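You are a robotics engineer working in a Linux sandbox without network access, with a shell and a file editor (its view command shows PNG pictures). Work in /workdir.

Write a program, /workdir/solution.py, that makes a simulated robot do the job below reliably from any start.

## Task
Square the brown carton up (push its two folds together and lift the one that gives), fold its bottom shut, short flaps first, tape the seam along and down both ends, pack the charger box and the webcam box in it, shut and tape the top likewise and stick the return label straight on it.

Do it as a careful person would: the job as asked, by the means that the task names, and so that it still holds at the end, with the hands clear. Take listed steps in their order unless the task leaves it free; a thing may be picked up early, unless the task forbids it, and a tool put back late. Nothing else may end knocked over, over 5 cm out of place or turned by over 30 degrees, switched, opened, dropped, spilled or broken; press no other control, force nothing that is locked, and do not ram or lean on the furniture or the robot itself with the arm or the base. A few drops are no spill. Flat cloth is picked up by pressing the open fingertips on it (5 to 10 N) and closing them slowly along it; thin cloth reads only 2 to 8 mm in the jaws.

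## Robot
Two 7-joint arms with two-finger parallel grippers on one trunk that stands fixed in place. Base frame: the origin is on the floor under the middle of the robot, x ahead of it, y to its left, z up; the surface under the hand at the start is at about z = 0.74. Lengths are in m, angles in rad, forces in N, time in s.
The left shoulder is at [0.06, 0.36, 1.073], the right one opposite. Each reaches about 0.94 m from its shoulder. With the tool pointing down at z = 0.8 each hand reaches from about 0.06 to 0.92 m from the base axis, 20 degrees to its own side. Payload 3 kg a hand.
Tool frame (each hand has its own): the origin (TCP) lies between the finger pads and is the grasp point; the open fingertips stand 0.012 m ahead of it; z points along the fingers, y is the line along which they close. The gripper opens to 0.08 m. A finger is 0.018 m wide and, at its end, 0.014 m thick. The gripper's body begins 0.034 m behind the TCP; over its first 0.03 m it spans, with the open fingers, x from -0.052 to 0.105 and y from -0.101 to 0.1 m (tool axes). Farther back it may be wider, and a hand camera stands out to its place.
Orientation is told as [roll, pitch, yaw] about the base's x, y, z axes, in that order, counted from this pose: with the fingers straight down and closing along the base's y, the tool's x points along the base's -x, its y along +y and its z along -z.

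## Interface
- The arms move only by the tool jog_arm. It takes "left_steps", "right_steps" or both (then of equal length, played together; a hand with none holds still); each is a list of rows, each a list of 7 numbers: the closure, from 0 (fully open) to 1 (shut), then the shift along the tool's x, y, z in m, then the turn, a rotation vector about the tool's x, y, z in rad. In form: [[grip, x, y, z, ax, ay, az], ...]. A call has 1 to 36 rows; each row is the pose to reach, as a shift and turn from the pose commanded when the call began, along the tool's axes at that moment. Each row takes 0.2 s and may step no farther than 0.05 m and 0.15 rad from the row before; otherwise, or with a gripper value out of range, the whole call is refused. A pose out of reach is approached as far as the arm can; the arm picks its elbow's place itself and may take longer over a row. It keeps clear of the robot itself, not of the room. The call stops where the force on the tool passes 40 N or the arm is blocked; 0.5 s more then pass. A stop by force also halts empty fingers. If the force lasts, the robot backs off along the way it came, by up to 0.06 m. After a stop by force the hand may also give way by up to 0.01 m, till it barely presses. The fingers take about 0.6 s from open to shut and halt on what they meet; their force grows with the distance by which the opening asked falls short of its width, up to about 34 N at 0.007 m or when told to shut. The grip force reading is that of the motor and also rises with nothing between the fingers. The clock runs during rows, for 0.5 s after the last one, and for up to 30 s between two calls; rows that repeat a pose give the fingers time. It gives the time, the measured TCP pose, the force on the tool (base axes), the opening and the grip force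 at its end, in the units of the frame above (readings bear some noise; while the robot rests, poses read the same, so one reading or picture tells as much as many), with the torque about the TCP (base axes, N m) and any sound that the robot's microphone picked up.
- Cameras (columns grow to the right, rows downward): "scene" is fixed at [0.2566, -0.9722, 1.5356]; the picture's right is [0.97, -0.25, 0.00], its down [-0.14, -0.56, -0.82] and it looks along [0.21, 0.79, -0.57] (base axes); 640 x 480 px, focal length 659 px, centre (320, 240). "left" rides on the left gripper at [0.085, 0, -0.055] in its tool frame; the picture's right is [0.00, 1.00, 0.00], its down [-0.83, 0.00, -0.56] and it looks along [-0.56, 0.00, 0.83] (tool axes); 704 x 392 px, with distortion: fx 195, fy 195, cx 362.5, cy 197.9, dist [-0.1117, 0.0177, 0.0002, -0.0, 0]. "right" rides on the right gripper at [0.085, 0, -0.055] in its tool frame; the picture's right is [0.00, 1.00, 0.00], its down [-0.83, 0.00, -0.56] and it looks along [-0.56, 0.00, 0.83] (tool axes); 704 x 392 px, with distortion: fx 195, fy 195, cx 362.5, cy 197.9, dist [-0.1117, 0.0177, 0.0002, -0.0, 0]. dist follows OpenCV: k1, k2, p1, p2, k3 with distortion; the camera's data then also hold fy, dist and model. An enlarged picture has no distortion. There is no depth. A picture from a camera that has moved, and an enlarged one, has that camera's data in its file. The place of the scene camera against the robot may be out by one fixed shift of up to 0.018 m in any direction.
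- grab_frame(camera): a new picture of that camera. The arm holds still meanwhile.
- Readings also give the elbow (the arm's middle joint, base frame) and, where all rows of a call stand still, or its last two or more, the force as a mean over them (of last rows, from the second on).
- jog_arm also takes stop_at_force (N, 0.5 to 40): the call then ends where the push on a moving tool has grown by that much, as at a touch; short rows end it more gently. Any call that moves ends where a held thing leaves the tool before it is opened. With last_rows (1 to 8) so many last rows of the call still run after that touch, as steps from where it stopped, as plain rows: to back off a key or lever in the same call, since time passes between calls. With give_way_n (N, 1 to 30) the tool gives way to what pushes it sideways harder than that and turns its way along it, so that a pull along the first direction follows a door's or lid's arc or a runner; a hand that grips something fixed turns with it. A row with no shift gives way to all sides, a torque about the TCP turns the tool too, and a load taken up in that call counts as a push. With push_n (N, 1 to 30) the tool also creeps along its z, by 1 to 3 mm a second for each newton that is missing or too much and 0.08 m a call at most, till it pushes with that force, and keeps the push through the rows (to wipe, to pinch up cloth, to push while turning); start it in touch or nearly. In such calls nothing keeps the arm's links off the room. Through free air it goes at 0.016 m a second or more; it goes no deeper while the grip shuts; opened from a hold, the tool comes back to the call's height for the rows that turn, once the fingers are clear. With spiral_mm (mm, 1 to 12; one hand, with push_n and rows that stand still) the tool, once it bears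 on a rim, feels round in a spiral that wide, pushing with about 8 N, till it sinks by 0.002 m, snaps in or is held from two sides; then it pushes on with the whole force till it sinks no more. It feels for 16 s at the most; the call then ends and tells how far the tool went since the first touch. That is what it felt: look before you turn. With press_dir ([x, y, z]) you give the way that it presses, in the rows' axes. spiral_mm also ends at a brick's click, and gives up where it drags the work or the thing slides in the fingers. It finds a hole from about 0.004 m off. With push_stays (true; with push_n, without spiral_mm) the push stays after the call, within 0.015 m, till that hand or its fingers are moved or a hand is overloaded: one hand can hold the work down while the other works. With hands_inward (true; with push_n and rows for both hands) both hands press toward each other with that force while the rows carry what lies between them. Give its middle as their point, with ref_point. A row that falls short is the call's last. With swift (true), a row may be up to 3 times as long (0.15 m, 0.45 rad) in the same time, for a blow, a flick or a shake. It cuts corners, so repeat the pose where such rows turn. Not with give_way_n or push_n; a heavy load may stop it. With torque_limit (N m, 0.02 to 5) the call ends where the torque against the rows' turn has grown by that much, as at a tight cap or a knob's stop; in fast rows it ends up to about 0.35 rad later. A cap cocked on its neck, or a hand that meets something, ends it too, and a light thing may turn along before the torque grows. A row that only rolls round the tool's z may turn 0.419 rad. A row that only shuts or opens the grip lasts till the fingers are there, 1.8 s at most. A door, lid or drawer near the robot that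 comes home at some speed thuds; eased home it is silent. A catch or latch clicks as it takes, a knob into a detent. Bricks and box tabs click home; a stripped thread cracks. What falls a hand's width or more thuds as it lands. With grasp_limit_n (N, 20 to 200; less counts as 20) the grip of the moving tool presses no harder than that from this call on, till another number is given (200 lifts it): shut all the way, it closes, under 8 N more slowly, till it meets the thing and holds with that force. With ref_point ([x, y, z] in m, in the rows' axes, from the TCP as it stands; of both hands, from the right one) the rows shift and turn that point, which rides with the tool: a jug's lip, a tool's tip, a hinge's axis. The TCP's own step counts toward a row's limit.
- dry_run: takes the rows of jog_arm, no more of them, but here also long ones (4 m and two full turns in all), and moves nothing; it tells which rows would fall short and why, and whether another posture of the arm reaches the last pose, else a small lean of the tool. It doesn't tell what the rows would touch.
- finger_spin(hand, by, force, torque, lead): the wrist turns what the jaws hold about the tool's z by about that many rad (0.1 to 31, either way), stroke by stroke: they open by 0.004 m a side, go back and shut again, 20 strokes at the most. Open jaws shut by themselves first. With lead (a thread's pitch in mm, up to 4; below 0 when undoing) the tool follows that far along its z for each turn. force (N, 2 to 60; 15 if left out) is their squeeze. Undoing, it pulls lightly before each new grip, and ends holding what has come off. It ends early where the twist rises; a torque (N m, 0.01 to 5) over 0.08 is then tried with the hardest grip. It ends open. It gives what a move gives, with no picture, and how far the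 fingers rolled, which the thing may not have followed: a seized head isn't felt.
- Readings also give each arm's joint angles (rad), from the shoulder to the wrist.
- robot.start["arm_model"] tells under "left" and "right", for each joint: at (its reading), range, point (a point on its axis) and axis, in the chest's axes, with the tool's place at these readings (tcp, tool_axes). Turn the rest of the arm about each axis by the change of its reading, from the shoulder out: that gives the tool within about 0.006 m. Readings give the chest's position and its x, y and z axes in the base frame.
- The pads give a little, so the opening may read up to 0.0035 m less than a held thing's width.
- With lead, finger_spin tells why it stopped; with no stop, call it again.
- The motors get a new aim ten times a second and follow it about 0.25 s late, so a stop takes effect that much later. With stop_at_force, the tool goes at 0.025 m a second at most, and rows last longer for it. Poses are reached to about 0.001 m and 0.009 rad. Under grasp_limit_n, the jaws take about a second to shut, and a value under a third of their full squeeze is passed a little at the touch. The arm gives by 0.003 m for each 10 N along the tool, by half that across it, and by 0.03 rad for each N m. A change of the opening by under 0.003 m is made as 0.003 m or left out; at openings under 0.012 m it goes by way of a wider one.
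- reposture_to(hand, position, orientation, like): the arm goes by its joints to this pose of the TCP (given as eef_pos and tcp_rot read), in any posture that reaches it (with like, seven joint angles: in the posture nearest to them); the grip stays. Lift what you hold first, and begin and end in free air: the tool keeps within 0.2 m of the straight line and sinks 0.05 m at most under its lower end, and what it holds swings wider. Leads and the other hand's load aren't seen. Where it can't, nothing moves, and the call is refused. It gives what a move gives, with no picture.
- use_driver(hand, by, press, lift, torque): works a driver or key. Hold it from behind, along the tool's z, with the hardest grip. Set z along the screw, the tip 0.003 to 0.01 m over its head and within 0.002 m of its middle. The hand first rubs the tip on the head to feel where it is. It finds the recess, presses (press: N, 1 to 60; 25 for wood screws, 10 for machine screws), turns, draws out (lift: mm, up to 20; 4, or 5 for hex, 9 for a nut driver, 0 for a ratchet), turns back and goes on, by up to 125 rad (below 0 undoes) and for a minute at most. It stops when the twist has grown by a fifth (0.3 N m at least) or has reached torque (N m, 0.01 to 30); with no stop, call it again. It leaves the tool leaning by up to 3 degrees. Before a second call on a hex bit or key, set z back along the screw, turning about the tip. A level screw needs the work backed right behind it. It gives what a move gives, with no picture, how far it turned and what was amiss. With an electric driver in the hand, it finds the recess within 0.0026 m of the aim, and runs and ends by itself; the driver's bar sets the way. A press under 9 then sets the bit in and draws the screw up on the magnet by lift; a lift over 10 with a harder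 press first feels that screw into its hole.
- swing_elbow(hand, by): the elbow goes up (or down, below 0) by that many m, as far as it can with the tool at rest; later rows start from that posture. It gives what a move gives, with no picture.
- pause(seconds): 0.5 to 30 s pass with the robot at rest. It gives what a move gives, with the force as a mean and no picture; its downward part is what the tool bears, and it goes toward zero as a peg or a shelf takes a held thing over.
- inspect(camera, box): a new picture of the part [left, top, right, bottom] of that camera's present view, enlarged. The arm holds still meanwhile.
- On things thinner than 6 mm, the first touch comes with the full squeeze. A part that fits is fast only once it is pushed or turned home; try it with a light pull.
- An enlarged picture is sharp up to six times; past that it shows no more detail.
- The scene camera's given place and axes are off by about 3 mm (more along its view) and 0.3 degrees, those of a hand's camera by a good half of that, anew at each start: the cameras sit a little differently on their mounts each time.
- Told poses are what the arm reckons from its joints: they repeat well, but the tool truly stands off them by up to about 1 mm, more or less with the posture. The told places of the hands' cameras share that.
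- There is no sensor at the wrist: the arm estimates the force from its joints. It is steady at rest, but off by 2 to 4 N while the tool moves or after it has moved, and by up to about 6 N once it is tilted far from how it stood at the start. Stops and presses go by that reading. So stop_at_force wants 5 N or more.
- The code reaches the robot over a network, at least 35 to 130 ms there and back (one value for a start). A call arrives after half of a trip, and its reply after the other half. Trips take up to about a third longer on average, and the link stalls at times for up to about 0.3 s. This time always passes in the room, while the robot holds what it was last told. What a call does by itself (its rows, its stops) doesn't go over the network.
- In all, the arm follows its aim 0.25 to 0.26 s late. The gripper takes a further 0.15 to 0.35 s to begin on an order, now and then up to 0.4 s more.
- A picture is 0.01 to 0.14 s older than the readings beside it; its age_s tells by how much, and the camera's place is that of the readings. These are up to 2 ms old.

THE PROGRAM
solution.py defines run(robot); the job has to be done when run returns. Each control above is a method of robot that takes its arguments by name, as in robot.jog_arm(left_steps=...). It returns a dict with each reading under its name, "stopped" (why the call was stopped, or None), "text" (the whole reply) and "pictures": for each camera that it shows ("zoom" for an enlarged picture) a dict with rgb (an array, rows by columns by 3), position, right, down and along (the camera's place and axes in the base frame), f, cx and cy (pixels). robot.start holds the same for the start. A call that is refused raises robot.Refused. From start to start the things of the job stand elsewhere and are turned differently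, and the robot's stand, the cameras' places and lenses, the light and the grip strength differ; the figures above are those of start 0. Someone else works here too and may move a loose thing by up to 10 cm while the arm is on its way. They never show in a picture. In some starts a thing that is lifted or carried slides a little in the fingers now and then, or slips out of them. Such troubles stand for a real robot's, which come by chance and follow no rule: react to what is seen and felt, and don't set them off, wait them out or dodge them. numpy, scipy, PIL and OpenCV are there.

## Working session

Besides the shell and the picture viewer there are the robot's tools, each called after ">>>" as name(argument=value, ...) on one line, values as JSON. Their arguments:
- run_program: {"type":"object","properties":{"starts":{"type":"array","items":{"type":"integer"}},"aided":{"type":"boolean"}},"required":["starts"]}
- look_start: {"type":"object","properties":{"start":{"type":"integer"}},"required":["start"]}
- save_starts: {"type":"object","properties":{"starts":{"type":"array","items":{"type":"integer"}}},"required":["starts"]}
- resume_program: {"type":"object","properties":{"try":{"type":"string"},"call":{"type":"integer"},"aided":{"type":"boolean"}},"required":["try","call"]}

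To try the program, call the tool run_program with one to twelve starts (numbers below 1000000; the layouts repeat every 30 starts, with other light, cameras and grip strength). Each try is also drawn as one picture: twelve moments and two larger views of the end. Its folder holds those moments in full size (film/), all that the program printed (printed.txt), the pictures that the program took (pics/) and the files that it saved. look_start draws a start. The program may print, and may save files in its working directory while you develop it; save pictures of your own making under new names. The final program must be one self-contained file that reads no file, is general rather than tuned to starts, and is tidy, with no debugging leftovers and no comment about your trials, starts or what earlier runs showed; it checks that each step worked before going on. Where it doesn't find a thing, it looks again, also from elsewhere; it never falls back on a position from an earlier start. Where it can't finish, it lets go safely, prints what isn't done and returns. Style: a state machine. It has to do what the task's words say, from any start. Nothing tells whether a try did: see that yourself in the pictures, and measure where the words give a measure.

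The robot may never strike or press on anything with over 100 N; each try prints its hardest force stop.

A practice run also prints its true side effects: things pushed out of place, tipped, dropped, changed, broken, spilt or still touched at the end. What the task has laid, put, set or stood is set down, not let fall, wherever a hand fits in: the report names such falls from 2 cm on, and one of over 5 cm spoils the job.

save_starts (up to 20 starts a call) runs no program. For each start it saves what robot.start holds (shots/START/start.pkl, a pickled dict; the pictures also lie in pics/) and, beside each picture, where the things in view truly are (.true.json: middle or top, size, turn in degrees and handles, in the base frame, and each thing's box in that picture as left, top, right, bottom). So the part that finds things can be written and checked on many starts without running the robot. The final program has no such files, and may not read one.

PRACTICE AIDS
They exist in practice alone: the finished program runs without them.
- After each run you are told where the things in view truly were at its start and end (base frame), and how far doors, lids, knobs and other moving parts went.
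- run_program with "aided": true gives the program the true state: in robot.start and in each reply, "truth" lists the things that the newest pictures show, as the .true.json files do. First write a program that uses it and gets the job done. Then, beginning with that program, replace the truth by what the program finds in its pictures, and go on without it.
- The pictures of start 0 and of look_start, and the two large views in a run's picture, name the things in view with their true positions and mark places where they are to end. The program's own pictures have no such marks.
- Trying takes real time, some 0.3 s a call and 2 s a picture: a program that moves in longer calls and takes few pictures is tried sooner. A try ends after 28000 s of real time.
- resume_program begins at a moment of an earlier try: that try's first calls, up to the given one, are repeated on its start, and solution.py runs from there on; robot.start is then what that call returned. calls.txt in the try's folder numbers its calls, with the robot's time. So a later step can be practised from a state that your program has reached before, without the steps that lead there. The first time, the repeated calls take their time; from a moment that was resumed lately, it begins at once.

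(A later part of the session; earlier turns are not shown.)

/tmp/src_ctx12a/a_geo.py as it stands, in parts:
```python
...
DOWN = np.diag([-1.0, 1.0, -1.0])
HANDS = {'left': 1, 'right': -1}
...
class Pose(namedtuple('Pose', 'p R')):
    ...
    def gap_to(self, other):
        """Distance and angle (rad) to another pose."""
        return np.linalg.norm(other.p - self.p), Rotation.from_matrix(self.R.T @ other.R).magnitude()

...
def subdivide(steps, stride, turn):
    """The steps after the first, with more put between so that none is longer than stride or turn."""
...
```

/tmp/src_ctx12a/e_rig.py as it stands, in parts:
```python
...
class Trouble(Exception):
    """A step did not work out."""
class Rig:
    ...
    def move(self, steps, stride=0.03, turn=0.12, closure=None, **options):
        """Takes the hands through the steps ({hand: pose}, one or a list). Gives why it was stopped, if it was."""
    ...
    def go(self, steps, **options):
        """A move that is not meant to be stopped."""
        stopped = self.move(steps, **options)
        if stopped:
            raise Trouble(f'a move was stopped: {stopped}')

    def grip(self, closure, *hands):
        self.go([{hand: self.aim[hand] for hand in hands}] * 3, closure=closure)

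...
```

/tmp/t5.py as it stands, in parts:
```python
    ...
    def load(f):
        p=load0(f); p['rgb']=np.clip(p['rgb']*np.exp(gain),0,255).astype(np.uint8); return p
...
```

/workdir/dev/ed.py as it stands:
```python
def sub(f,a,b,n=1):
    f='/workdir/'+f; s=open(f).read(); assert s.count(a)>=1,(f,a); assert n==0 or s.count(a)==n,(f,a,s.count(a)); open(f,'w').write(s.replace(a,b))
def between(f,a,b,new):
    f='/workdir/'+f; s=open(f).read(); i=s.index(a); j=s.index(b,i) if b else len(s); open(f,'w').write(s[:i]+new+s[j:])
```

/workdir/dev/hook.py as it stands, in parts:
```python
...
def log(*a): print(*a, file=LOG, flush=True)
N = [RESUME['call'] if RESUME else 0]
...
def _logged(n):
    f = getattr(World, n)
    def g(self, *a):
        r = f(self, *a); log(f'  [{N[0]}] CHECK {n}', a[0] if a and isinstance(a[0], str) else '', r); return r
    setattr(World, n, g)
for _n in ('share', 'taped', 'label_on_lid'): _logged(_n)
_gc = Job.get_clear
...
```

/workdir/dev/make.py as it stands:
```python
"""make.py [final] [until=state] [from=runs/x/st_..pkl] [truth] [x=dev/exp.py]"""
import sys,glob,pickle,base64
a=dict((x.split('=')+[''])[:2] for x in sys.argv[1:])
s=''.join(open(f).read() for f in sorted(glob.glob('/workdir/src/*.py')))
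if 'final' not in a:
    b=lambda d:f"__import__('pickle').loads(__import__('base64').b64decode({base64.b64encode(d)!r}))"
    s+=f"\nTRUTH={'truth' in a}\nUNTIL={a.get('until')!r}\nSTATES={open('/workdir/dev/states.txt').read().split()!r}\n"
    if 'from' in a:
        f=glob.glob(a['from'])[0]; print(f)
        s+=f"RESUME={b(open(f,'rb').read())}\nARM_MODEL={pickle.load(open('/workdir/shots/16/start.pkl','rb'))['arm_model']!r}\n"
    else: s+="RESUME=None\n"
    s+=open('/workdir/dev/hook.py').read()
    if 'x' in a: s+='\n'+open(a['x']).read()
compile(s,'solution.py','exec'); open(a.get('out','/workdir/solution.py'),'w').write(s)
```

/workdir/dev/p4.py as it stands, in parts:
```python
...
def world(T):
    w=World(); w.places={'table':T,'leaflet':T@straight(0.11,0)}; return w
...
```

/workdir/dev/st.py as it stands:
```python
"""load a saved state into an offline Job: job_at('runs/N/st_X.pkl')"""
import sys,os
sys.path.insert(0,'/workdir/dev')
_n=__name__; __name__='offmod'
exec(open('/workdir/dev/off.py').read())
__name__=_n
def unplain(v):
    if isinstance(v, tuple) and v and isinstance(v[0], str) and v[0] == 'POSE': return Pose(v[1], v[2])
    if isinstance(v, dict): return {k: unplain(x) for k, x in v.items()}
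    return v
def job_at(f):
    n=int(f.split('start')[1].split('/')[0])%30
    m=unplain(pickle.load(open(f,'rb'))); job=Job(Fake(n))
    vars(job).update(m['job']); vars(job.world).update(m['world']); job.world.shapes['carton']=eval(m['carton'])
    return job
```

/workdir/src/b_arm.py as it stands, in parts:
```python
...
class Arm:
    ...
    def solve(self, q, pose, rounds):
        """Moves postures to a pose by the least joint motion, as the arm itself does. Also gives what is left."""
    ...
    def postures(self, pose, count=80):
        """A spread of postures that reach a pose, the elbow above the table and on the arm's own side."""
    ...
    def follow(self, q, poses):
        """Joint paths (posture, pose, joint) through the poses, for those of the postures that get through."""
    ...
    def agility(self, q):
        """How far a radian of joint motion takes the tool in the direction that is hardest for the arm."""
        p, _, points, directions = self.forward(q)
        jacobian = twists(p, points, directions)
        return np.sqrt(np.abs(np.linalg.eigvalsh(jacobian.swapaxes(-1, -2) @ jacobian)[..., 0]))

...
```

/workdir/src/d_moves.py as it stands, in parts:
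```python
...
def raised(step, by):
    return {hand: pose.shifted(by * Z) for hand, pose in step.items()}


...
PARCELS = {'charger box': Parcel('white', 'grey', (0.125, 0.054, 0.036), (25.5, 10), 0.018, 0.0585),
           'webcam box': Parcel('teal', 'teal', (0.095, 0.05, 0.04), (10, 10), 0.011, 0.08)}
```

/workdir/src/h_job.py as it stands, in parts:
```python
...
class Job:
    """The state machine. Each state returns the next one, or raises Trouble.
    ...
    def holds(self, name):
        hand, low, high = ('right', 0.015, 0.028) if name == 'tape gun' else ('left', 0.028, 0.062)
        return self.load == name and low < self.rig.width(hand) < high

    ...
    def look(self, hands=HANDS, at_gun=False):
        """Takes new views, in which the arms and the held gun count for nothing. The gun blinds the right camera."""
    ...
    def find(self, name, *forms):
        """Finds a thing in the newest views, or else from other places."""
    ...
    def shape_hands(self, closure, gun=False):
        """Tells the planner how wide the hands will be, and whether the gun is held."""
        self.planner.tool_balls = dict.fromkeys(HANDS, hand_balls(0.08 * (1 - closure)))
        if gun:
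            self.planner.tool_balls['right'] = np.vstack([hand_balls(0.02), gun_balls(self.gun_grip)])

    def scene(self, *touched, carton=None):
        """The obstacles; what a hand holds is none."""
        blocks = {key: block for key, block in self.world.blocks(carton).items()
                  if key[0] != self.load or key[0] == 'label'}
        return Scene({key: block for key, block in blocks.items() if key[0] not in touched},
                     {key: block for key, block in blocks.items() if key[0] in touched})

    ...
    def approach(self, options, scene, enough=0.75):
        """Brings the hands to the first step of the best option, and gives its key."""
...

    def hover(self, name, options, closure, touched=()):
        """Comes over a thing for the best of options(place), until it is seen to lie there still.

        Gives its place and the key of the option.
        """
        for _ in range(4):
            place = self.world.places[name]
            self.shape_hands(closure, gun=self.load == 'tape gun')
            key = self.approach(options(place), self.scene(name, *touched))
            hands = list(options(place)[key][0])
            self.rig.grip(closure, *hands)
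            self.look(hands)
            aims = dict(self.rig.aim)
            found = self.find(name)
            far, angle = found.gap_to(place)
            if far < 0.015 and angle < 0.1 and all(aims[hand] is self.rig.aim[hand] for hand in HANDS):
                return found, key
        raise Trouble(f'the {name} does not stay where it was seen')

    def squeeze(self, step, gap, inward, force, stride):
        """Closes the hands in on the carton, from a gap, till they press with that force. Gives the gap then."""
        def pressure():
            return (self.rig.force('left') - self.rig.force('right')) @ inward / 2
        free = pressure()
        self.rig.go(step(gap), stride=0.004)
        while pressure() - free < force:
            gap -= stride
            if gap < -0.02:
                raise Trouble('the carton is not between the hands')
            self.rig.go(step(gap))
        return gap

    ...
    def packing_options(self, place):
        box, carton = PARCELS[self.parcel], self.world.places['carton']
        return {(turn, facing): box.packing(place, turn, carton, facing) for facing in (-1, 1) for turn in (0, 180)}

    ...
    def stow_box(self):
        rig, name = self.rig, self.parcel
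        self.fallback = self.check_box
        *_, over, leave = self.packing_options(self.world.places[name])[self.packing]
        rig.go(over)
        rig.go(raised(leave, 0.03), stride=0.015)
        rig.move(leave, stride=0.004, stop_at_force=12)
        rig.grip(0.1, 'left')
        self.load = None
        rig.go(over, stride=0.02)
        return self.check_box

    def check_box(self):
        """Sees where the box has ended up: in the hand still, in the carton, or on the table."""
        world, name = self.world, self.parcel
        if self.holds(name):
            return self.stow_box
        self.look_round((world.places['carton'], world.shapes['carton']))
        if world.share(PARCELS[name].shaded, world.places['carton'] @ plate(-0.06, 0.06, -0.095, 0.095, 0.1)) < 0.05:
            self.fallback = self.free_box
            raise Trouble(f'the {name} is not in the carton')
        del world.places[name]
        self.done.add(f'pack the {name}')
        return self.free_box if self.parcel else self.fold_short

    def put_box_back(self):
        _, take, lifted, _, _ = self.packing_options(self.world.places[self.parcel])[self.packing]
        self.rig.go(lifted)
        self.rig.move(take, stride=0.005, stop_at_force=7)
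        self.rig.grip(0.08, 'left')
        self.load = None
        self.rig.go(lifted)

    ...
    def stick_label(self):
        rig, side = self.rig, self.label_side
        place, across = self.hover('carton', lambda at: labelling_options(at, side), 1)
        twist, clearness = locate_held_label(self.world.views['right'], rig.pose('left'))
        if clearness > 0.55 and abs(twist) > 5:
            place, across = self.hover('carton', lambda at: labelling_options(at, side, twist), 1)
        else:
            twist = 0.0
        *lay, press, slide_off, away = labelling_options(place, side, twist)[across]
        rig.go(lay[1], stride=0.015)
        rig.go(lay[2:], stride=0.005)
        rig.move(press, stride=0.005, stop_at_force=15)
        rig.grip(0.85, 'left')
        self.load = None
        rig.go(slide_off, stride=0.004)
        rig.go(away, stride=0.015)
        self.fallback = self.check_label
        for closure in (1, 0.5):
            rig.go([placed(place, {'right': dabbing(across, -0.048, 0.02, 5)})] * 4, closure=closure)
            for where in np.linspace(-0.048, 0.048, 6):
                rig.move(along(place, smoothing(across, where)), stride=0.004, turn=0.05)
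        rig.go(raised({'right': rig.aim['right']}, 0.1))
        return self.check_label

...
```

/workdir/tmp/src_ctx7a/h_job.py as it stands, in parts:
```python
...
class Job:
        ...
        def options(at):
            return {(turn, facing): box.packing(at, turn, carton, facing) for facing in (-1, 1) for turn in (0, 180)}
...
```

```bash
cd /workdir && python dev/make.py >/dev/null; cat > /tmp/a.py <<'E'
exec(open('/workdir/dev/st.py').read()); job=job_at('runs/079_start420023/st_434_stow_box.pkl')
np.set_printoptions(precision=2,suppress=True,linewidth=200)
q=pickle.load(open('runs/079_start420023/look_429.pkl','rb'))['q']
print(q, job.packing, job.world.places['carton'].p, job.world.places['carton'].yaw)
arm=job.planner.arms['left']
steps=job.packing_options(job.world.places['webcam box'])[job.packing]
for s in steps: print(s['left'].p, Rotation.from_matrix(s['left'].R@DOWN).as_euler('xyz',degrees=True))
fine=steps[:1]+subdivide(steps,0.03,0.12)
qq=q['left'][None]
for s in fine:
    qq,m=arm.solve(qq,s['left'],3); print(s['left'].p,qq[0],round(m[0],3),round(float(arm.agility(qq)[0]),3))
m=pickle.load(open('runs/079_start420023/st_437_stow_box.pkl','rb')); print(m.keys(), m.get('aim'))
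E
python /tmp/a.py
```

```text
{'left': array([-0.17,  0.96,  0.79,  1.21, -0.63,  1.06, -3.34]), 'right': array([-0.09, -0.65, -0.17,  2.42, -0.1 ,  1.37, -0.21])} (0, -1) [ 0.54 -0.15  0.74] -46.45685397258869
[0.8  0.11 0.95] [  0.    10.   131.17]
[0.8  0.11 0.78] [  0.    10.   131.17]
[0.8  0.11 1.  ] [  0.    10.   131.17]
[ 0.55 -0.16  1.  ] [  0.    10.   -46.46]
[ 0.55 -0.16  0.82] [  0.    10.   -46.46]
[0.8  0.11 0.95] [-0.19  0.96  0.8   1.21 -0.63  1.06 -3.41] 0.0 0.083
[0.8  0.11 0.92] [-0.18  1.    0.78  1.23 -0.64  1.01 -3.4 ] 0.0 0.085
[0.8  0.11 0.89] [-0.18  1.03  0.76  1.23 -0.66  0.97 -3.39] 0.0 0.087
[0.8  0.11 0.86] [-0.17  1.07  0.74  1.23 -0.68  0.93 -3.39] 0.0 0.087
[0.8  0.11 0.84] [-0.15  1.12  0.72  1.22 -0.7   0.9  -3.39] 0.0 0.087
[0.8  0.11 0.81] [-0.14  1.16  0.7   1.2  -0.71  0.87 -3.39] 0.0 0.086
[0.8  0.11 0.78] [-0.12  1.22  0.68  1.17 -0.72  0.84 -3.39] 0.0 0.084
[0.8  0.11 0.81] [-0.14  1.16  0.7   1.2  -0.71  0.87 -3.39] 0.0 0.086
[0.8  0.11 0.83] [-0.15  1.12  0.72  1.22 -0.7   0.9  -3.39] 0.0 0.087
[0.8  0.11 0.86] [-0.17  1.07  0.74  1.23 -0.68  0.93 -3.39] 0.0 0.087
[0.8  0.11 0.89] [-0.18  1.04  0.76  1.23 -0.66  0.97 -3.39] 0.0 0.087
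[0.8  0.11 0.92] [-0.18  1.    0.78  1.23 -0.65  1.01 -3.4 ] 0.0 0.085
[0.8  0.11 0.94] [-0.19  0.97  0.8   1.22 -0.63  1.05 -3.41] 0.0 0.083
[0.8  0.11 0.97] [-0.19  0.94  0.81  1.19 -0.61  1.1  -3.42] 0.0 0.08
[0.8  0.11 1.  ] [-0.19  0.92  0.83  1.16 -0.6   1.15 -3.42] 0.0 0.076
[0.79 0.1  1.  ] [-0.2   0.91  0.86  1.19 -0.6   1.15 -3.52] 0.0 0.078
[0.78 0.09 1.  ] [-0.21  0.91  0.88  1.21 -0.6   1.16 -3.62] 0.0 0.08
[0.77 0.07 1.  ] [-0.22  0.92  0.93  1.22 -0.62  1.18 -3.65] 0.023 0.081
[0.76 0.06 1.  ] [-0.25  0.96  1.01  1.23 -0.68  1.21 -3.65] 0.05 0.082
[0.75 0.05 1.  ] [-0.28  1.01  1.11  1.24 -0.76  1.26 -3.65] 0.073 0.084
[0.74 0.04 1.  ] [-0.3   1.08  1.22  1.23 -0.87  1.32 -3.65] 0.094 0.085
[0.73 0.03 1.  ] [-0.31  1.16  1.34  1.23 -0.98  1.39 -3.65] 0.115 0.087
[0.72 0.02 1.  ] [-0.31  1.25  1.46  1.22 -1.09  1.47 -3.65] 0.136 0.089
[0.71 0.01 1.  ] [-0.3   1.33  1.56  1.21 -1.19  1.55 -3.65] 0.158 0.09
[0.7 0.  1. ] [-0.28  1.39  1.65  1.2  -1.28  1.62 -3.65] 0.182 0.09
[ 0.69 -0.01  1.  ] [-0.25  1.44  1.71  1.2  -1.34  1.68 -3.65] 0.206 0.091
[ 0.68 -0.02  1.  ] [-0.22  1.48  1.76  1.19 -1.39  1.74 -3.65] 0.23 0.09
[ 0.68 -0.03  1.  ] [-0.19  1.51  1.81  1.18 -1.42  1.78 -3.65] 0.252 0.09
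[ 0.67 -0.04  1.  ] [-0.16  1.53  1.84  1.17 -1.45  1.82 -3.65] 0.273 0.089
[ 0.66 -0.05  1.  ] [-0.13  1.54  1.86  1.15 -1.48  1.85 -3.65] 0.291 0.088
[ 0.65 -0.06  1.  ] [-0.09  1.55  1.88  1.14 -1.49  1.88 -3.65] 0.307 0.086
[ 0.64 -0.07  1.  ] [-0.06  1.55  1.89  1.13 -1.51  1.91 -3.65] 0.32 0.085
[ 0.63 -0.08  1.  ] [-0.03  1.55  1.9   1.11 -1.52  1.93 -3.65] 0.33 0.083
[ 0.62 -0.09  1.  ] [ 0.    1.55  1.9   1.1  -1.53  1.95 -3.65] 0.337 0.081
[ 0.61 -0.1   1.  ] [ 0.04  1.55  1.91  1.08 -1.54  1.97 -3.65] 0.34 0.08
[ 0.6  -0.11  1.  ] [ 0.07  1.54  1.9   1.06 -1.55  1.99 -3.65] 0.34 0.078
[ 0.59 -0.12  1.  ] [ 0.1   1.54  1.9   1.05 -1.56  2.   -3.65] 0.337 0.076
[ 0.58 -0.13  1.  ] [ 0.14  1.53  1.89  1.03 -1.56  2.01 -3.65] 0.331 0.074
[ 0.57 -0.14  1.  ] [ 0.17  1.52  1.88  1.01 -1.57  2.02 -3.65] 0.321 0.072
[ 0.56 -0.15  1.  ] [ 0.2   1.51  1.87  1.   -1.58  2.03 -3.65] 0.308 0.07
[ 0.55 -0.16  1.  ] [ 0.23  1.5   1.86  0.98 -1.58  2.03 -3.65] 0.293 0.068
[ 0.55 -0.16  0.97] [ 0.2   1.54  1.83  1.05 -1.6   1.99 -3.65] 0.296 0.077
[ 0.55 -0.16  0.94] [ 0.16  1.58  1.8   1.12 -1.61  1.94 -3.65] 0.299 0.084
[ 0.55 -0.16  0.91] [ 0.14  1.61  1.77  1.15 -1.62  1.89 -3.65] 0.3 0.088
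[ 0.55 -0.16  0.88] [ 0.13  1.64  1.73  1.16 -1.62  1.84 -3.65] 0.301 0.09
[ 0.55 -0.16  0.85] [ 0.12  1.67  1.69  1.16 -1.63  1.8  -3.65] 0.3 0.09
[ 0.55 -0.16  0.82] [ 0.13  1.69  1.65  1.15 -1.63  1.75 -3.65] 0.299 0.089
dict_keys(['call', 'state', 'job', 'closure', 'aim', 'world', 'carton']) {'left': ('POSE', array([0.76, 0.06, 1.02]), array([[ 0.21, -0.98,  0.03],
       [-0.96, -0.21, -0.17],
       [ 0.17,  0.  , -0.99]])), 'right': ('POSE', array([ 0.4 , -0.47,  1.18]), array([[-1.,  0.,  0.],
       [ 0.,  1.,  0.],
       [-0.,  0., -1.]]))}
```

```bash
cd /workdir && grep -h " moved \[" runs/07[0-9]*/printed.txt runs/06[5-9]*/printed.txt | awk '{print $2,$3,$4}' | sort | uniq -c | sort -rn | head -30; echo; grep -H " moved \[" runs/07[0-9]*/printed.txt | grep carton | cut -c1-120 | head -30
```

```text
      8 check_box charger box
      4 stick_label carton moved
      2 check_square carton moved
      1 check_grip carton moved
      1 None carton moved
      1 600 738 stick_label
      1 600 610 stick_label
      1 425 440 check_box
      1 407 425 take_box
      1 164 174 take_gun
      1 158 168 take_gun

runs/070_start82/printed.txt:@ 600 610 stick_label carton moved [-1. 55.] 0.88
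runs/074_start82/printed.txt:598 None carton moved [ -1. -77.] 0.84
runs/076_start300012/printed.txt:@ 600 738 stick_label carton moved [  8. -24.] 0.93
runs/076_start300020/printed.txt:633 stick_label carton moved [ -8. -46.] 0.94
runs/076_start300025/printed.txt:596 stick_label carton moved [ -8. -38.] 0.83
runs/076_start300028/printed.txt:586 stick_label carton moved [  7. -38.] 0.86
runs/078_start300012/printed.txt:746 stick_label carton moved [  7. -27.] 0.92
```

```bash
cd /workdir && cat src/g_eyes.py; sed -n 1,126p src/a_geo.py | grep -n "def \|^class \|^[A-Z_, ]* = "
```

```text
# ---------------------------------------------------------------- what is known of the table

LOOKOUTS = [both(lambda side: Pose(vec(x, y + 0.23 * side, z), DOWN))
            for x, y, z in ((0.415, -0.15, 1.2), (0.47, -0.08, 1.17), (0.38, -0.22, 1.24))]


def straight(x, y, yaw=0.0):
    return Pose(vec(x, y, 0), rot(Z, yaw))


class World:
    """Where the things are, and what they look like at present."""

    def __init__(self):
        self.shapes = {'table': TABLE, 'leaflet': LEAFLET, 'carton': FLAT_CARTON, 'tape gun': GUN, 'label': LABEL,
                       **{name: parcel(box.kind, *box.size) for name, box in PARCELS.items()}}
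        self.places = {}
        self.extras = {}
        self.greys = {}
        self.views = {}

    @property
    def area(self):
        return Block.on(self.places['table'], (-0.3, -0.43, 0), (0.3, 0.43, 0))

    def outline(self, name):
        parts = self.shapes[name].parts(*self.extras[name]) if name in self.extras else self.shapes[name].usual_parts
        return self.places[name] @ np.vstack([faces for _, faces in parts])

    def classify(self, ignored=()):
        """Tells the colours of the newest views. Those of the ignored things do not count as anything else's."""
        for hand, view in self.views.items():
            if 'table' in self.places:
                view.on_table = view.silhouette(self.places['table'] @ TABLE_TOP) > 0
            else:
                self.greys[hand] = view.housing_colour()
            for name in ignored:
                if name in self.places:
                    view.on_table &= cv2.dilate(view.silhouette(self.outline(name)), np.ones((5, 5))) == 0
            self.greys[hand] = view.classify(self.greys[hand])

    def sight(self, name, shape, expected):
        """The best fit of a thing's shape in the newest views. A poorer match will do where it was expected."""
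        if name == 'table':
            self.classify()
            return locate(self.views.values(), shape, Block.on(spot(0, 0, 0), (0.1, -0.9, 0), (1.2, 0.7, 0)))
        self.classify(LOOKALIKES[name])
        if name == 'leaflet':
            expected = self.places['table'] @ straight(0.11, 0)
        sight = locate(self.views.values(), shape, self.area, expected)
        if expected and sight.place and sight.place.gap_to(expected)[0] < 0.012:
            return sight._replace(match=sight.match + 0.15)
        return sight

    def spy(self, name, *forms):
        """Looks for a thing, which may have any of the forms (expected place, shape). Tells whether it was found."""
        best, shape = Sight(None, None, 0.0), None
        for expected, form in forms or [(self.places.get(name), self.shapes[name])]:
            sight = self.sight(name, form, expected)
            if sight.match > best.match:
                best, shape = sight, form
            if best.match > 0.9:
                break
        if best.match < LEAST_MATCH.get(name, 0.55) + 0.15 * (len(forms) > 1):
            return False
        self.places[name], self.shapes[name], self.extras[name] = best.place, shape, best.extras
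        return True

    def share(self, kind, faces):
        """The largest share of the faces that a view shows in those colours."""
        self.classify()
        return max((view.maps[kind][view.silhouette(faces) > 0] > 0).sum() / max(view.silhouette(faces).sum(), 100)
                   for view in self.views.values())

    def taped(self, top):
        """Whether each camera sees tape, warmer in colour than the card, on its half of the seam and its end wall."""
        way = [(y, top) for y in np.arange(0, 0.105, 0.02)] + [(END, top - down) for down in (0.01, 0.02, 0.03)]
        contrasts = []
        for hand, view in self.views.items():
            points = vec(*([(x, HANDS[hand] * y, z) for x in (-0.006, 0.006, -0.05, 0.05)] for y, z in way))
            warmth = view.sample('warmth', self.places['carton'] @ points)
            contrasts.append(warmth[:, :2].min(1) - warmth[:, 2:].mean(1))
        return np.min(contrasts) > 0.35

    def label_on_lid(self):
        """How many degrees the label is turned against the carton; None if it is not on the lid."""
        carton = self.places['carton']
        self.classify()
        sight = locate(self.views.values(), STUCK_LABEL, Block.on(carton, (-SIDE, -END, 0), (SIDE, END, 0)))
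        if sight.match > 0.4 and sight.place.gap_to(carton)[0] < SIDE:
            return wrap(sight.place.yaw - carton.yaw, 180)
        return None

    def expect_carton(self, place, shape):
        self.places['carton'], self.shapes['carton'] = place, shape
        self.extras.pop('carton', None)

    def blocks(self, carton=None):
        """The things as obstacles, by name; the carton may be thought of as having another (place, size)."""
        if 'table' not in self.places:
            return {('table', 0): Block.on(spot(0, 0, 0), (0.2, -1, -0.1), (1.2, 1, 0.1))}
        place, size = carton or (self.places.get('carton'), self.shapes['carton'].size)
        places, half = {**self.places, 'carton': place}, vec(*size)
        extents = {'table': [((-0.275, -0.4, -0.1), (0.275, 0.4, 0))],
                   'carton': [(half * (-1, -1, 0), half)],
                   'tape gun': [((-0.06, -0.012, 0), (0.07, 0.012, 0.047)), ((0.18, -0.05, 0), (0.248, 0.01, 0.056))],
                   'label': [((-0.03, -0.06, 0), (0.085, 0.06, 0.076)), ((-0.057, -0.038, 0.07), (0, 0.038, 0.076))],
                   **{name: [(vec(*box.size) * (-0.5, -0.5, 0), vec(*box.size) * (0.5, 0.5, 1))]
                      for name, box in PARCELS.items()}}
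        blocks = {(name, index): Block.on(places[name], low, high, 0.01)
                  for name, parts in extents.items() if places.get(name) for index, (low, high) in enumerate(parts)}
        if 'tape gun' in places:
            for turn in (0, 60, 120):
                blocks['tape gun', turn + 2] = Block.on(places['tape gun'] @ straight(*ROLL, turn),
                                                        (-0.053, -0.022, 0), (0.053, 0.022, 0.058), 0.01)
        if 'leaflet' in places:
            board = Pose(LEAFLET_TOP / 2, axes(LEAFLET_TOP, X))
            blocks['leaflet', 0] = Block(places['leaflet'] @ board, vec(0.003, 0.21, 0.152), 0.03)
        blocks['wall', 0] = Block.on(places['table'], (0.28, -2, -1), (1, 2, 2))
        return blocks

    def room(self, place, half, name='carton'):
        """How far a thing of that half size would be, at a place, from the other things and the table's edges."""
        rim = place @ np.vstack([plate(-half[0], half[0], -half[1], half[1], z)[0] for z in (0.02, 0.002)])
        others = [block.clearance(rim, 0) for key, block in self.blocks().items() if key[0] not in ('table', name)]
        inset = (vec(0.275, 0.4) - np.abs(self.places['table'].inverse() @ rim)[:, :2]).min()
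        return min(others), inset

    def slides(self, name, half, shifts):
        """The places, nearest first, to which a thing can slide by the shifts (x, y, yaw) without meeting another."""
        start = self.places[name]
        least = min(0.002, self.room(start, half, name)[0] - 0.001)
        for shift in sorted(shifts, key=lambda shift: math.hypot(shift[0], shift[1], shift[2] / 400)):
            place = start @ straight(*shift)
            if all(self.room(start.toward(place, share), half, name)[0] >= least for share in (0.25, 0.5, 0.75)):
                yield place


LOOKALIKES = {'leaflet': (), 'carton': ('leaflet',), 'tape gun': ('leaflet', 'carton'), 'label': ('leaflet',),
              'charger box': ('leaflet', 'label'), 'webcam box': ('leaflet',)}
LEAST_MATCH = {'table': 0.35, 'leaflet': 0.4, 'tape gun': 0.5}
19:X, Y, Z = np.eye(3)
20:DOWN = np.diag([-1.0, 1.0, -1.0])
21:HANDS = {'left': 1, 'right': -1}
22:TABLE_Z = 0.74
23:FINGERTIP = 0.012
24:HAND_CAMERA = np.array([0.085, 0, -0.055])
27:BOARD = 0.0035
28:LENGTH, WIDTH, FLAP = 0.22, 0.15, 0.076
29:LONG_WALL = 0.101
30:END, SIDE = LENGTH / 2 + BOARD, WIDTH / 2 + BOARD
35:def vec(*values):
39:def unit(v):
43:def sind(degrees):
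47:def cosd(degrees):
51:def rot(axis, degrees):
55:def axes(z, x):
62:def wrap(degrees, period=360):
66:class Pose(namedtuple('Pose', 'p R')):
67:    def __matmul__(self, other):
72:    def inverse(self):
75:    def shifted(self, by):
78:    def gap_to(self, other):
82:    def toward(self, other, share):
87:    def yaw(self):
91:def spot(x, y, yaw):
96:def with_tips_at(point, R):
100:def placed(frame, step):
105:def subdivide(steps, stride, turn):
115:class Block(namedtuple('Block', 'pose half berth')):
119:    def on(cls, place, low, high, berth=0.03):
123:    def clearance(self, centres, radii):
```

```bash
cd /workdir && grep -n "== stick_label" -A34 runs/079_start420019/log.txt | cut -c1-200; grep -n "def labelling" -B16 -A40 src/d_moves.py
```

```text
807:[581] == stick_label t=1034.6
808-  plan 0.031 0.43 other arm
809-  route 1.00 ['left', 'right']
810-  [582] rep left FL[1.8, 0.1, 1.1] FR[1.4, 1.1, -1.6] w 0.0004 0.0799  
811-  [583] rep left FL[1.6, 0.2, 1.7] FR[2.4, -0.8, -1.4] w 0.0004 0.0799  
812-  [584] rep left FL[1.8, -1.0, 1.8] FR[1.6, 0.5, -0.2] w 0.0004 0.0799  
813-  [585] rep left FL[1.7, 0.9, 0.7] FR[1.6, 0.5, -0.3] w 0.0004 0.0799  
814-  [586] rep left FL[2.5, -1.8, -0.1] FR[1.4, 1.0, -1.1] w 0.0004 0.0799  
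815-  [587] rep left FL[2.7, -0.3, 2.5] FR[1.1, -0.1, -0.8] w 0.0004 0.0799  
816-  [588] rep left FL[3.0, 0.6, 2.2] FR[1.2, 0.0, -0.8] w 0.0004 0.0799  
817-  [589] rep right FL[0.7, -0.1, 3.0] FR[1.3, -0.8, -2.6] w 0.0004 0.0799  
818-  [590] rep right FL[0.9, -0.2, 2.7] FR[-0.6, -0.2, -1.8] w 0.0004 0.0799  
819-  [591] rep right FL[2.0, -0.3, 1.1] FR[0.7, 1.0, -2.2] w 0.0004 0.0799  
820-  [592] rep right FL[1.5, -0.2, 1.3] FR[1.0, 0.4, -0.5] w 0.0004 0.0799  
821-  [593] jog LR FL[1.9, -0.1, 1.1] FR[1.0, 0.4, -0.5] w 0.0004 0.0799  
822-  [594] jog LR FL[1.7, 0.1, 1.1] FR[0.9, 0.4, -0.5] w 0.0004 0.0  
823-  [596] spy carton m=1.09 [ 0.363 -0.197] -10.1 ex=[90. 90. 90. 90.] moved [1. 2.] -0.8
824-  [596] CHECK held label [1.49 0.86]
825-  [597] jog LR FL[0.1, -0.6, 0.4] FR[1.5, 0.0, -1.4] w 0.0004 0.0  
826-  [598] jog LR FL[0.6, -0.4, 4.6] FR[0.3, 1.0, -0.5] w 0.0004 0.0  
827-  [599] jog LR FL[0.6, -0.6, 4.3] FR[0.5, 0.7, -1.2] w 0.0004 0.0  
828-  [600] jog LR FL[4.1, 1.4, 3.2] FR[0.4, 1.1, -1.3] w 0.0004 0.0101  stopped in row 6 (right hand): the force on the tool passed its limit at 40 N (the readings are from after the stop); the comma
829-  [601] jog L FL[1.3, -0.7, 0.6] FR[0.3, 1.1, -1.0] w 0.0122 0.0  
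830-  [602] jog LR FL[0.1, -2.7, 0.0] FR[-2.0, 4.1, 9.4] w 0.0122 0.0  
831-  [603] jog LR FL[0.7, -0.1, -0.4] FR[-0.5, 3.7, 8.6] w 0.0122 0.0  
832-  [604] jog R FL[2.3, -1.1, 2.5] FR[-0.3, -0.1, -2.0] w 0.0122 0.0  
833-  [605] jog R FL[2.1, -0.6, 1.8] FR[1.6, 0.2, -1.0] w 0.0122 0.0  
834-  [606] jog R FL[1.5, 0.0, 2.4] FR[0.8, -0.2, -1.7] w 0.0122 0.0  
835-  [607] jog R FL[0.6, -0.9, 1.0] FR[0.4, 1.3, -1.2] w 0.0122 0.0  
836-  [608] jog R FL[2.0, -1.0, 0.1] FR[0.7, -1.2, -0.8] w 0.0122 0.0  
837-  [609] jog R FL[2.0, -0.9, 0.2] FR[1.0, 0.3, -1.6] w 0.0122 0.0  
838-  [610] jog R FL[2.2, -0.7, 0.0] FR[1.2, -0.1, -1.6] w 0.0122 0.0  
839-  [611] jog R FL[2.4, 0.4, 0.0] FR[1.2, 0.7, -1.2] w 0.0122 0.04  
840-  [612] jog R FL[1.9, 0.5, 0.0] FR[0.4, 0.0, -0.5] w 0.0122 0.04  
841-  [613] jog R FL[1.1, 1.0, 0.8] FR[1.3, 0.1, -1.6] w 0.0122 0.04  
243-    return [{'left': pinch.shifted(vec(x, 0, z))} for x, z in way]
244-
245-
246-def laying(across, side):
247-    """Lets the label's far end down on the lid, and from there the rest of it."""
248-    way = ((0, 0.145, 45), (0, 0.09, 45), (0.01, 0.075, 45), (0.021, 0.062, 46), (0.03, 0.046, 48), (0.035, 0.03, 50),
249-           (0.036, 0.021, 52))
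250-    return [with_tips_at(vec(across, along, LID + up), pitched(-Y, pitch, side)) for along, up, pitch in way]
251-
252-
253-def dabbing(across, along, up, lean):
254-    """Shut fingertips on the lid."""
255-    R = leaning(-Y, -lean)
256-    return with_tips_at(vec(across, along, LID + up + 0.008 * sind(abs(lean))), R)
257-
258-
259:def labelling(across, side, twist):
260-    """The left hand lays the label, the right one holds it down, and the left one draws its fingers off it.
261-
262-    The label sits that many degrees askew between the fingers.
263-    """
264-    lay = [Pose(pose.p, pose.R @ rot(Y, -twist)) for pose in laying(across, side)]
265-    waiting, holding_down = dabbing(across, -0.11, 0.12, 28), dabbing(across, -0.035, -0.002, 28)
266-    return ([{'left': pose, 'right': waiting} for pose in lay]
267-            + [{'left': lay[-1], 'right': holding_down.shifted(up * Z)} for up in (0.03, 0)]
268-            + [{'left': lay[-1].shifted(vec(0, y, z)), 'right': holding_down} for y, z in ((0.03, 0.012), (0.13, 0.1))])
269-
270-
271-def smoothing(across, along):
272-    """One dab on the label."""
273-    return [{'right': dabbing(across, along, up, 5)} for up in (0.009, 0.009, 0.009, -0.0015, -0.0015, 0.009, 0.009)]
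274-
275-
276-class Parcel(namedtuple('Parcel', 'kind shaded size leans offset rest')):
277-    """A box to pack: its colour on the table and in the carton's shade, its size, how the hand leans as it takes and
278-    leaves it, how far off its middle it is taken, and how high the TCP is once the box rests in the carton."""
279-
280-    def packing(self, place, turn, carton, facing):
281-        """From over the box to its place in the carton, in the base frame."""
282-        toward = rot(Z, turn) @ X
283-        take = place @ Pose(-self.offset * toward + (self.size[2] - 0.001) * Z, leaning(toward, self.leans[0]))
284-        leave = carton @ Pose(vec(-0.011 * facing, 0, self.rest), leaning(facing * X, self.leans[1]))
285-        over = [Pose(vec(*pose.p[:2], TABLE_Z + 0.26), pose.R) for pose in (take, leave)]
286-        return [{'left': pose} for pose in (take.shifted(0.17 * Z), take, *over, leave)]
287-
288-    def drawing(self, start, end, turn):
289-        """Fingertips on top of the box draw it over the table, in the base frame."""
290-        way = (start, 0.16), (start, 0.015), (start, -0.002), (end, -0.002), (end, 0.1)
291-        return [{'left': place @ with_tips_at((self.size[2] + up) * Z, leaning(rot(Z, turn) @ X, 0))}
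292-                for place, up in way]
293-
294-
295-PARCELS = {'charger box': Parcel('white', 'grey', (0.125, 0.054, 0.036), (25.5, 10), 0.018, 0.0585),
296-           'webcam box': Parcel('teal', 'teal', (0.095, 0.05, 0.04), (10, 10), 0.011, 0.08)}
```

```bash
cd /workdir && grep -h "\[600\]" runs/079_start420019/log.txt; echo; for f in runs/07[6-9]*/printed.txt; do grep -H "STOP\|hardest" $f; done | cut -c1-170 | head -40; sed -n 596,603p runs/079_start420019/calls.txt; grep -n "== stick_label" -A28 runs/079_start420017/log.txt | cut -c1-200 | tail -16
```

```text
  [600] jog LR FL[4.1, 1.4, 3.2] FR[0.4, 1.1, -1.3] w 0.0004 0.0101  stopped in row 6 (right hand): the force on the tool passed its limit at 40 N (the readings are from after the stop); the commanded pose is now the measured one

runs/076_start300016/printed.txt:344 STOP stopped in row 3 (left hand): the held thing left the tool; the comman
runs/076_start300018/printed.txt:@ 485 506 STOP stopped in row 7 (left hand): the arm was blocked (arm near the other 
runs/076_start300018/printed.txt:651 STOP stopped in row 11 (right hand): the force on the tool passed its limit
runs/076_start300020/printed.txt:164 STOP stopped in row 4 (right hand): the held thing left the tool; the comma
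runs/076_start300022/printed.txt:163 STOP stopped in row 4 (right hand): the held thing left the tool; the comma
runs/076_start300024/printed.txt:355 STOP stopped in row 5 (left hand): the held thing left the tool; the comman
runs/079_start420012/printed.txt:476 STOP stopped in row 4 (right hand): the held thing left the tool; the comma
runs/079_start420023/printed.txt:158 STOP stopped in row 5 (right hand): the held thing left the tool; the comma
runs/079_start420029/printed.txt:394 STOP stopped in row 7 (left hand): the held thing left the tool; the comman
596 1054.7 s grab_frame
597 1056.8 s jog_arm
598 1064.5 s jog_arm
599 1066.3 s jog_arm
600 1068.3 s jog_arm
601 1069.8 s jog_arm
602 1072.2 s jog_arm
603 1074.6 s jog_arm
809-  [586] jog LR FL[2.0, -2.2, 0.1] FR[-0.5, -0.2, 1.1] w 0.0002 0.0799  
810-  [587] jog LR FL[2.1, -2.2, 0.0] FR[-0.6, -0.2, 1.2] w 0.0002 0.0  
811-  [589] spy carton m=1.08 [ 0.371 -0.207] -10.8 ex=[90. 91. 90. 90.] moved [-1.  0.] 0.6
812-  [589] CHECK held label [0.18 0.9 ]
813-  [590] jog LR FL[0.6, -2.6, 0.0] FR[-0.6, -0.3, 1.1] w 0.0002 0.0  
814-  [591] jog LR FL[0.7, -0.7, 3.1] FR[0.1, -0.5, 0.9] w 0.0002 0.0  
815-  [592] jog LR FL[1.1, -0.5, 2.3] FR[-1.6, -0.3, 0.2] w 0.0002 0.0  
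816-  [593] jog LR FL[1.9, -2.3, -0.1] FR[-1.6, -1.2, 1.2] w 0.0002 0.0  stopped in row 6 (right hand): the force on the tool changed by as much as was asked; the commanded pose now lies on the row's 
817-  [594] jog L FL[1.6, -1.1, -0.3] FR[-1.0, -1.0, 0.6] w 0.0122 0.0  
818-  [595] jog LR FL[0.7, -2.9, -1.6] FR[-3.1, -0.2, 10.9] w 0.0122 0.0  
819-  [596] jog LR FL[0.9, -1.7, 0.5] FR[-2.7, -0.1, 9.8] w 0.0122 0.0  
820-  [597] jog R FL[0.5, -1.4, 0.9] FR[-0.2, -0.2, 0.2] w 0.0122 0.0  
821-  [598] jog R FL[0.6, -0.8, 0.5] FR[-0.6, 0.3, 1.1] w 0.0122 0.0  
822-  [599] jog R FL[0.0, -0.9, 1.5] FR[-0.7, -0.6, -1.1] w 0.0122 0.0  
823-  [600] jog R FL[0.1, -0.8, 1.3] FR[0.0, -0.5, 0.7] w 0.0122 0.0  
824-  [601] jog R FL[-0.1, -0.8, 0.8] FR[-2.0, 0.3, 0.1] w 0.0122 0.0  
```

```bash
cd /workdir && cp -r src /tmp/src_ctx13a && python - <<'E'
import sys; sys.path.insert(0,'dev')
from ed import *
f='src/h_job.py'
between(f,"    def hover(self, name","    def squeeze(",'''    def can_follow(self, steps):
        """Whether the arms get through the steps from the postures that they have now."""
        fine = subdivide([self.rig.aim, *steps], 0.04, 0.17)
        return all(len(self.planner.arms[hand].follow(self.rig.postures[hand][None], [step[hand] for step in fine]))
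                   for hand in steps[0])

    def hover(self, name, options, closure, touched=()):
        """Comes over a thing for the best of options(place), until it is seen to lie there still.

        Gives its place and the key of the option. The plan is made anew, twice at most, if it no longer fits.
        """
        for attempt in range(5):
            place = self.world.places[name]
            self.shape_hands(closure, gun=self.load == 'tape gun')
            key = self.approach(options(place), self.scene(name, *touched))
            hands = list(options(place)[key][0])
            self.rig.grip(closure, *hands)
            self.look(hands)
            aims = dict(self.rig.aim)
            found = self.find(name)
            far, angle = found.gap_to(place)
            if far < 0.015 and angle < 0.1 and all(aims[hand] is self.rig.aim[hand] for hand in HANDS):
                if attempt >= 2 or key in options(found) and self.can_follow(options(found)[key]):
                    return found, key
        raise Trouble(f'the {name} does not stay where it was seen')

''')
sub(f,'''        rig.go(over)
        rig.go(raised(leave, 0.03), stride=0.015)
''','''        rig.go(over)
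        self.look(['right'])
        if self.world.has_moved('carton'):
            raise Trouble('the carton has been moved')
        rig.go(raised(leave, 0.03), stride=0.015)
''')
sub(f,'''        """Sees where the box has ended up: in the hand still, in the carton, or on the table."""
        world, name = self.world, self.parcel
        if self.holds(name):
            return self.stow_box
''','''        """Sees whether the box has ended up in the carton. If it is in the hand still, it is put back first."""
        world, name = self.world, self.parcel
        if self.holds(name):
            self.put_box_back()
''')
sub(f,"rig.move(press, stride=0.005, stop_at_force=15)","rig.move(press, stride=0.002, stop_at_force=15)")
f='src/g_eyes.py'
sub(f,'''    def share(self, kind, faces):''','''    def has_moved(self, name):
        """Whether the newest views clearly show a thing away from its known place."""
        sight = self.sight(name, self.shapes[name], self.places[name])
        return sight.match > 0.7 and sight.place.gap_to(self.places[name])[0] > 0.02

    def share(self, kind, faces):''')
E
cat dev/ed.py; sed -n 120,175p dev/hook.py; cat dev/make.py; grep -n "def hover" -A3 src/h_job.py; grep -c "def squeeze" src/h_job.py; sed -n 100,113p src/a_geo.py
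```

```text
def sub(f,a,b,n=1):
    f='/workdir/'+f; s=open(f).read(); assert s.count(a)>=1,(f,a); assert n==0 or s.count(a)==n,(f,a,s.count(a)); open(f,'w').write(s.replace(a,b))
def between(f,a,b,new):
    f='/workdir/'+f; s=open(f).read(); i=s.index(a); j=s.index(b,i) if b else len(s); open(f,'w').write(s[:i]+new+s[j:])
def wrap_state(name):
    f = getattr(Job, name)
    def g(self):
        CUR[0] = name; log(f'[{N[0]}] == {name} t={self.rig.readings["clock"]}')
        w = self.world; views, w.views = w.views, {}
        mem = dict(call=N[0], state=name, job={k: v for k, v in vars(self).items() if k not in ('rig', 'planner', 'world', 'fallback')}, closure=self.rig.closure, aim=self.rig.aim,
                   world={k: v for k, v in vars(w).items() if k != 'shapes'}, carton=NAMES[id(w.shapes['carton'])][1])
        pickle.dump(plain(mem), open(f'st_{N[0]:03d}_{name}.pkl', 'wb')); w.views = views
        if name == UNTIL and (not RESUME or N[0] > RESUME['call']): return None
        return f(self)
    g.__name__ = name; g.__doc__ = f.__doc__; setattr(Job, name, g)
def plain(v):
    if isinstance(v, Pose): return ('POSE', v.p, v.R)
    if isinstance(v, dict): return {k: plain(x) for k, x in v.items()}
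    return v
def unplain(v):
    if isinstance(v, tuple) and v and isinstance(v[0], str) and v[0] == 'POSE': return Pose(v[1], v[2])
    if isinstance(v, dict): return {k: unplain(x) for k, x in v.items()}
    return v
NAMES = {id(FLAT_CARTON): (0, 'FLAT_CARTON')}
def _named(f):
    def g(*a):
        s = f(*a); NAMES[id(s)] = (s, f'{f.__name__}{a!r}'.replace('np.float64', '')); return s
    return g
standing, lying = _named(standing), _named(lying)
for _n in STATES:
    if hasattr(Job, _n): wrap_state(_n)
def run(robot):
    t0 = time.time()
    if RESUME: robot.start['arm_model'] = ARM_MODEL
    job = Job(robot); state = job.survey
    if RESUME:
        m = unplain(RESUME)
        if 'to_do' in m['job']: m['job']['done'] = set(STEPS) - set(m['job'].pop('to_do'))
        vars(job).update(m['job']); vars(job.world).update(m['world']); job.rig.closure = m['closure']; job.rig.aim = m['aim'] or job.rig.aim
        job.world.shapes['carton'] = eval(m['carton']); state = getattr(job, m['state'])
    try:
        (globals()['experiment'](job) if 'experiment' in globals() else job.run(state))
    except Exception as e:
        log(traceback.format_exc()); print(N[0], CUR[0], 'EXC', repr(e)[:200])
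    print('end', N[0], CUR[0], f'{time.time() - t0:.0f}s')
"""make.py [final] [until=state] [from=runs/x/st_..pkl] [truth] [x=dev/exp.py]"""
import sys,glob,pickle,base64
a=dict((x.split('=')+[''])[:2] for x in sys.argv[1:])
s=''.join(open(f).read() for f in sorted(glob.glob('/workdir/src/*.py')))
if 'final' not in a:
    b=lambda d:f"__import__('pickle').loads(__import__('base64').b64decode({base64.b64encode(d)!r}))"
    s+=f"\nTRUTH={'truth' in a}\nUNTIL={a.get('until')!r}\nSTATES={open('/workdir/dev/states.txt').read().split()!r}\n"
    if 'from' in a:
        f=glob.glob(a['from'])[0]; print(f)
        s+=f"RESUME={b(open(f,'rb').read())}\nARM_MODEL={pickle.load(open('/workdir/shots/16/start.pkl','rb'))['arm_model']!r}\n"
    else: s+="RESUME=None\n"
    s+=open('/workdir/dev/hook.py').read()
    if 'x' in a: s+='\n'+open(a['x']).read()
compile(s,'solution.py','exec'); open(a.get('out','/workdir/solution.py'),'w').write(s)
208:    def hover(self, name, options, closure, touched=()):
209-        """Comes over a thing for the best of options(place), until it is seen to lie there still.
210-
211-        Gives its place and the key of the option. The plan is made anew, twice at most, if it no longer fits.
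1
def placed(frame, step):
    """A step ({hand: pose}) told in a frame, as one in the base frame."""
    return {hand: frame @ pose for hand, pose in step.items()}


def subdivide(steps, stride, turn):
    """The steps after the first, with more put between so that none is longer than stride or turn."""
    fine = []
    for old, new in zip(steps, steps[1:]):
        gaps = [old[hand].gap_to(new[hand]) for hand in new]
        count = max(1, *(math.ceil(max(far / stride, angle / turn) - 1e-6) for far, angle in gaps))
        fine += [{hand: old[hand].toward(new[hand], k / count) for hand in new} for k in range(1, count + 1)]
    return fine
```

```bash
cd /workdir && python - <<'E'
s=open('dev/hook.py').read()
s=s.replace("for _n in ('share', 'taped', 'label_on_lid'): _logged(_n)","""for _n in ('share', 'taped', 'label_on_lid', 'has_moved'): _logged(_n)
_cf = Job.can_follow
def can_follow(self, steps):
    r = _cf(self, steps)
    if not r: log('  CANNOT FOLLOW'); print(N[0], CUR[0], 'cannot follow')
    return r
Job.can_follow = can_follow""")
open('dev/hook.py','w').write(s)
E
ls runs/079_start420023/st_4*; python dev/make.py from='runs/079_start420023/st_418_take_box.pkl' until=fold_short
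```

```text
runs/079_start420023/st_405_stow_box.pkl
runs/079_start420023/st_411_check_box.pkl
runs/079_start420023/st_418_free_box.pkl
runs/079_start420023/st_418_take_box.pkl
runs/079_start420023/st_434_stow_box.pkl
runs/079_start420023/st_437_check_box.pkl
runs/079_start420023/st_437_stow_box.pkl
runs/079_start420023/st_439_check_box.pkl
runs/079_start420023/st_439_stow_box.pkl
runs/079_start420023/st_441_check_box.pkl
runs/079_start420023/st_441_stow_box.pkl
runs/079_start420023/st_418_take_box.pkl
```

>>> resume_program(try="runs/079_start420023", call=418)

```text
start 420023: the program ran to its end; ended at 848 s after 42 calls; force stops 0; side effects: none; picture: runs/080_start420023/film.png
truly, at the start (base frame, m): brown carton middle [0.633, -0.055, 0.742], turned -135.0 degrees; charger box middle [0.73, 0.165, 0.758], turned -140.0 degrees; brown carton inside top [0.601, -0.024, 0.818], turned -135.0 degrees; webcam box middle [0.804, 0.096, 0.76], turned 131.0 degrees; return label middle [0.849, -0.008, 0.815], turned -140.0 degrees; brown carton back top flap middle [0.589, -0.224, 0.751], turned to 0.0 degrees (shut 90.0, open 0.0); brown carton back wall middle [0.526, -0.161, 0.751], turned to 178.0 degrees (shut 90.0, open 0.0); brown carton back bottom flap middle [0.464, -0.098, 0.751], turned to 0.0 degrees (shut 90.0, open 0.0); brown carton right bottom flap middle [0.442, -0.125, 0.744], turned to -0.0 degrees (shut 90.0, open 0.0); red tape gun middle [0.409, -0.362, 0.769], turned -39.0 degrees; carton leaflet middle [0.798, -0.346, 0.882], turned -135.0 degrees; brown carton front top flap middle [0.695, -0.118, 0.742], turned to 0.0 degrees (shut 90.0, open 0.0); brown carton left top flap middle [0.717, -0.091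, 0.748], turned to 0.0 degrees (shut 90.0, open 0.0); brown carton left wall middle [0.658, -0.03, 0.748], turned to 2.0 degrees (shut 90.0, open 0.0); brown carton left bottom flap middle [0.598, 0.03, 0.748], turned to 0.0 degrees (shut 90.0, open 0.0); brown carton front bottom flap middle [0.57, 0.008, 0.742], turned to 0.0 degrees (shut 90.0, open 0.0)
truly, at the end (base frame, m): brown carton middle [0.598, -0.208, 0.792], turned -137.0 degrees; charger box middle [0.544, -0.155, 0.762], turned -48.0 degrees; webcam box middle [0.543, -0.154, 0.8], turned 134.0 degrees; return label middle [0.849, -0.008, 0.815], turned -140.0 degrees; brown carton right top flap middle [0.462, -0.229, 0.877], turned to 0.2 degrees (shut 90.0, open 0.0); red tape gun middle [0.409, -0.359, 0.769], turned -37.0 degrees; brown carton front top flap middle [0.618, -0.229, 0.867], turned to -50.4 degrees (shut 90.0, open 0.0)
truly, parts that move: brown carton back top flap turns from 90 (shut) to 0 (open) degrees: 0 at the start, -87.5 to 1.1 on the way, -50.4 at the end; brown carton back wall turns from 90 (shut) to 0 (open) degrees: 178 at the start, 45 to 178 on the way, 92.5 at the end; brown carton back bottom flap turns from 90 (shut) to 0 (open) degrees: 0 at the start, -1.8 to 90.4 on the way, 90 at the end; brown carton right bottom flap turns from 90 (shut) to 0 (open) degrees: -0 at the start, -0 to 159.4 on the way, 94 at the end; brown carton front top flap turns from 90 (shut) to 0 (open) degrees: 0 at the start, -87.4 to 1.5 on the way, -50.4 at the end; brown carton left top flap turns from 90 (shut) to 0 (open) degrees: 0 at the start, 0 to 0.1 on the way, 0.1 at the end; brown carton left wall turns from 90 (shut) to 0 (open) degrees: 2 at the start, 2 to 135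 on the way, 87.5 at the end; brown carton left bottom flap turns from 90 (shut) to 0 (open) degrees: 0 at the start, 0 to 144.6 on the way, 89.9 at the end
429 take_box cannot follow
Not done: fold the top, tape the top, put the tape gun back, stick the label
end 460 fold_short 32s
```

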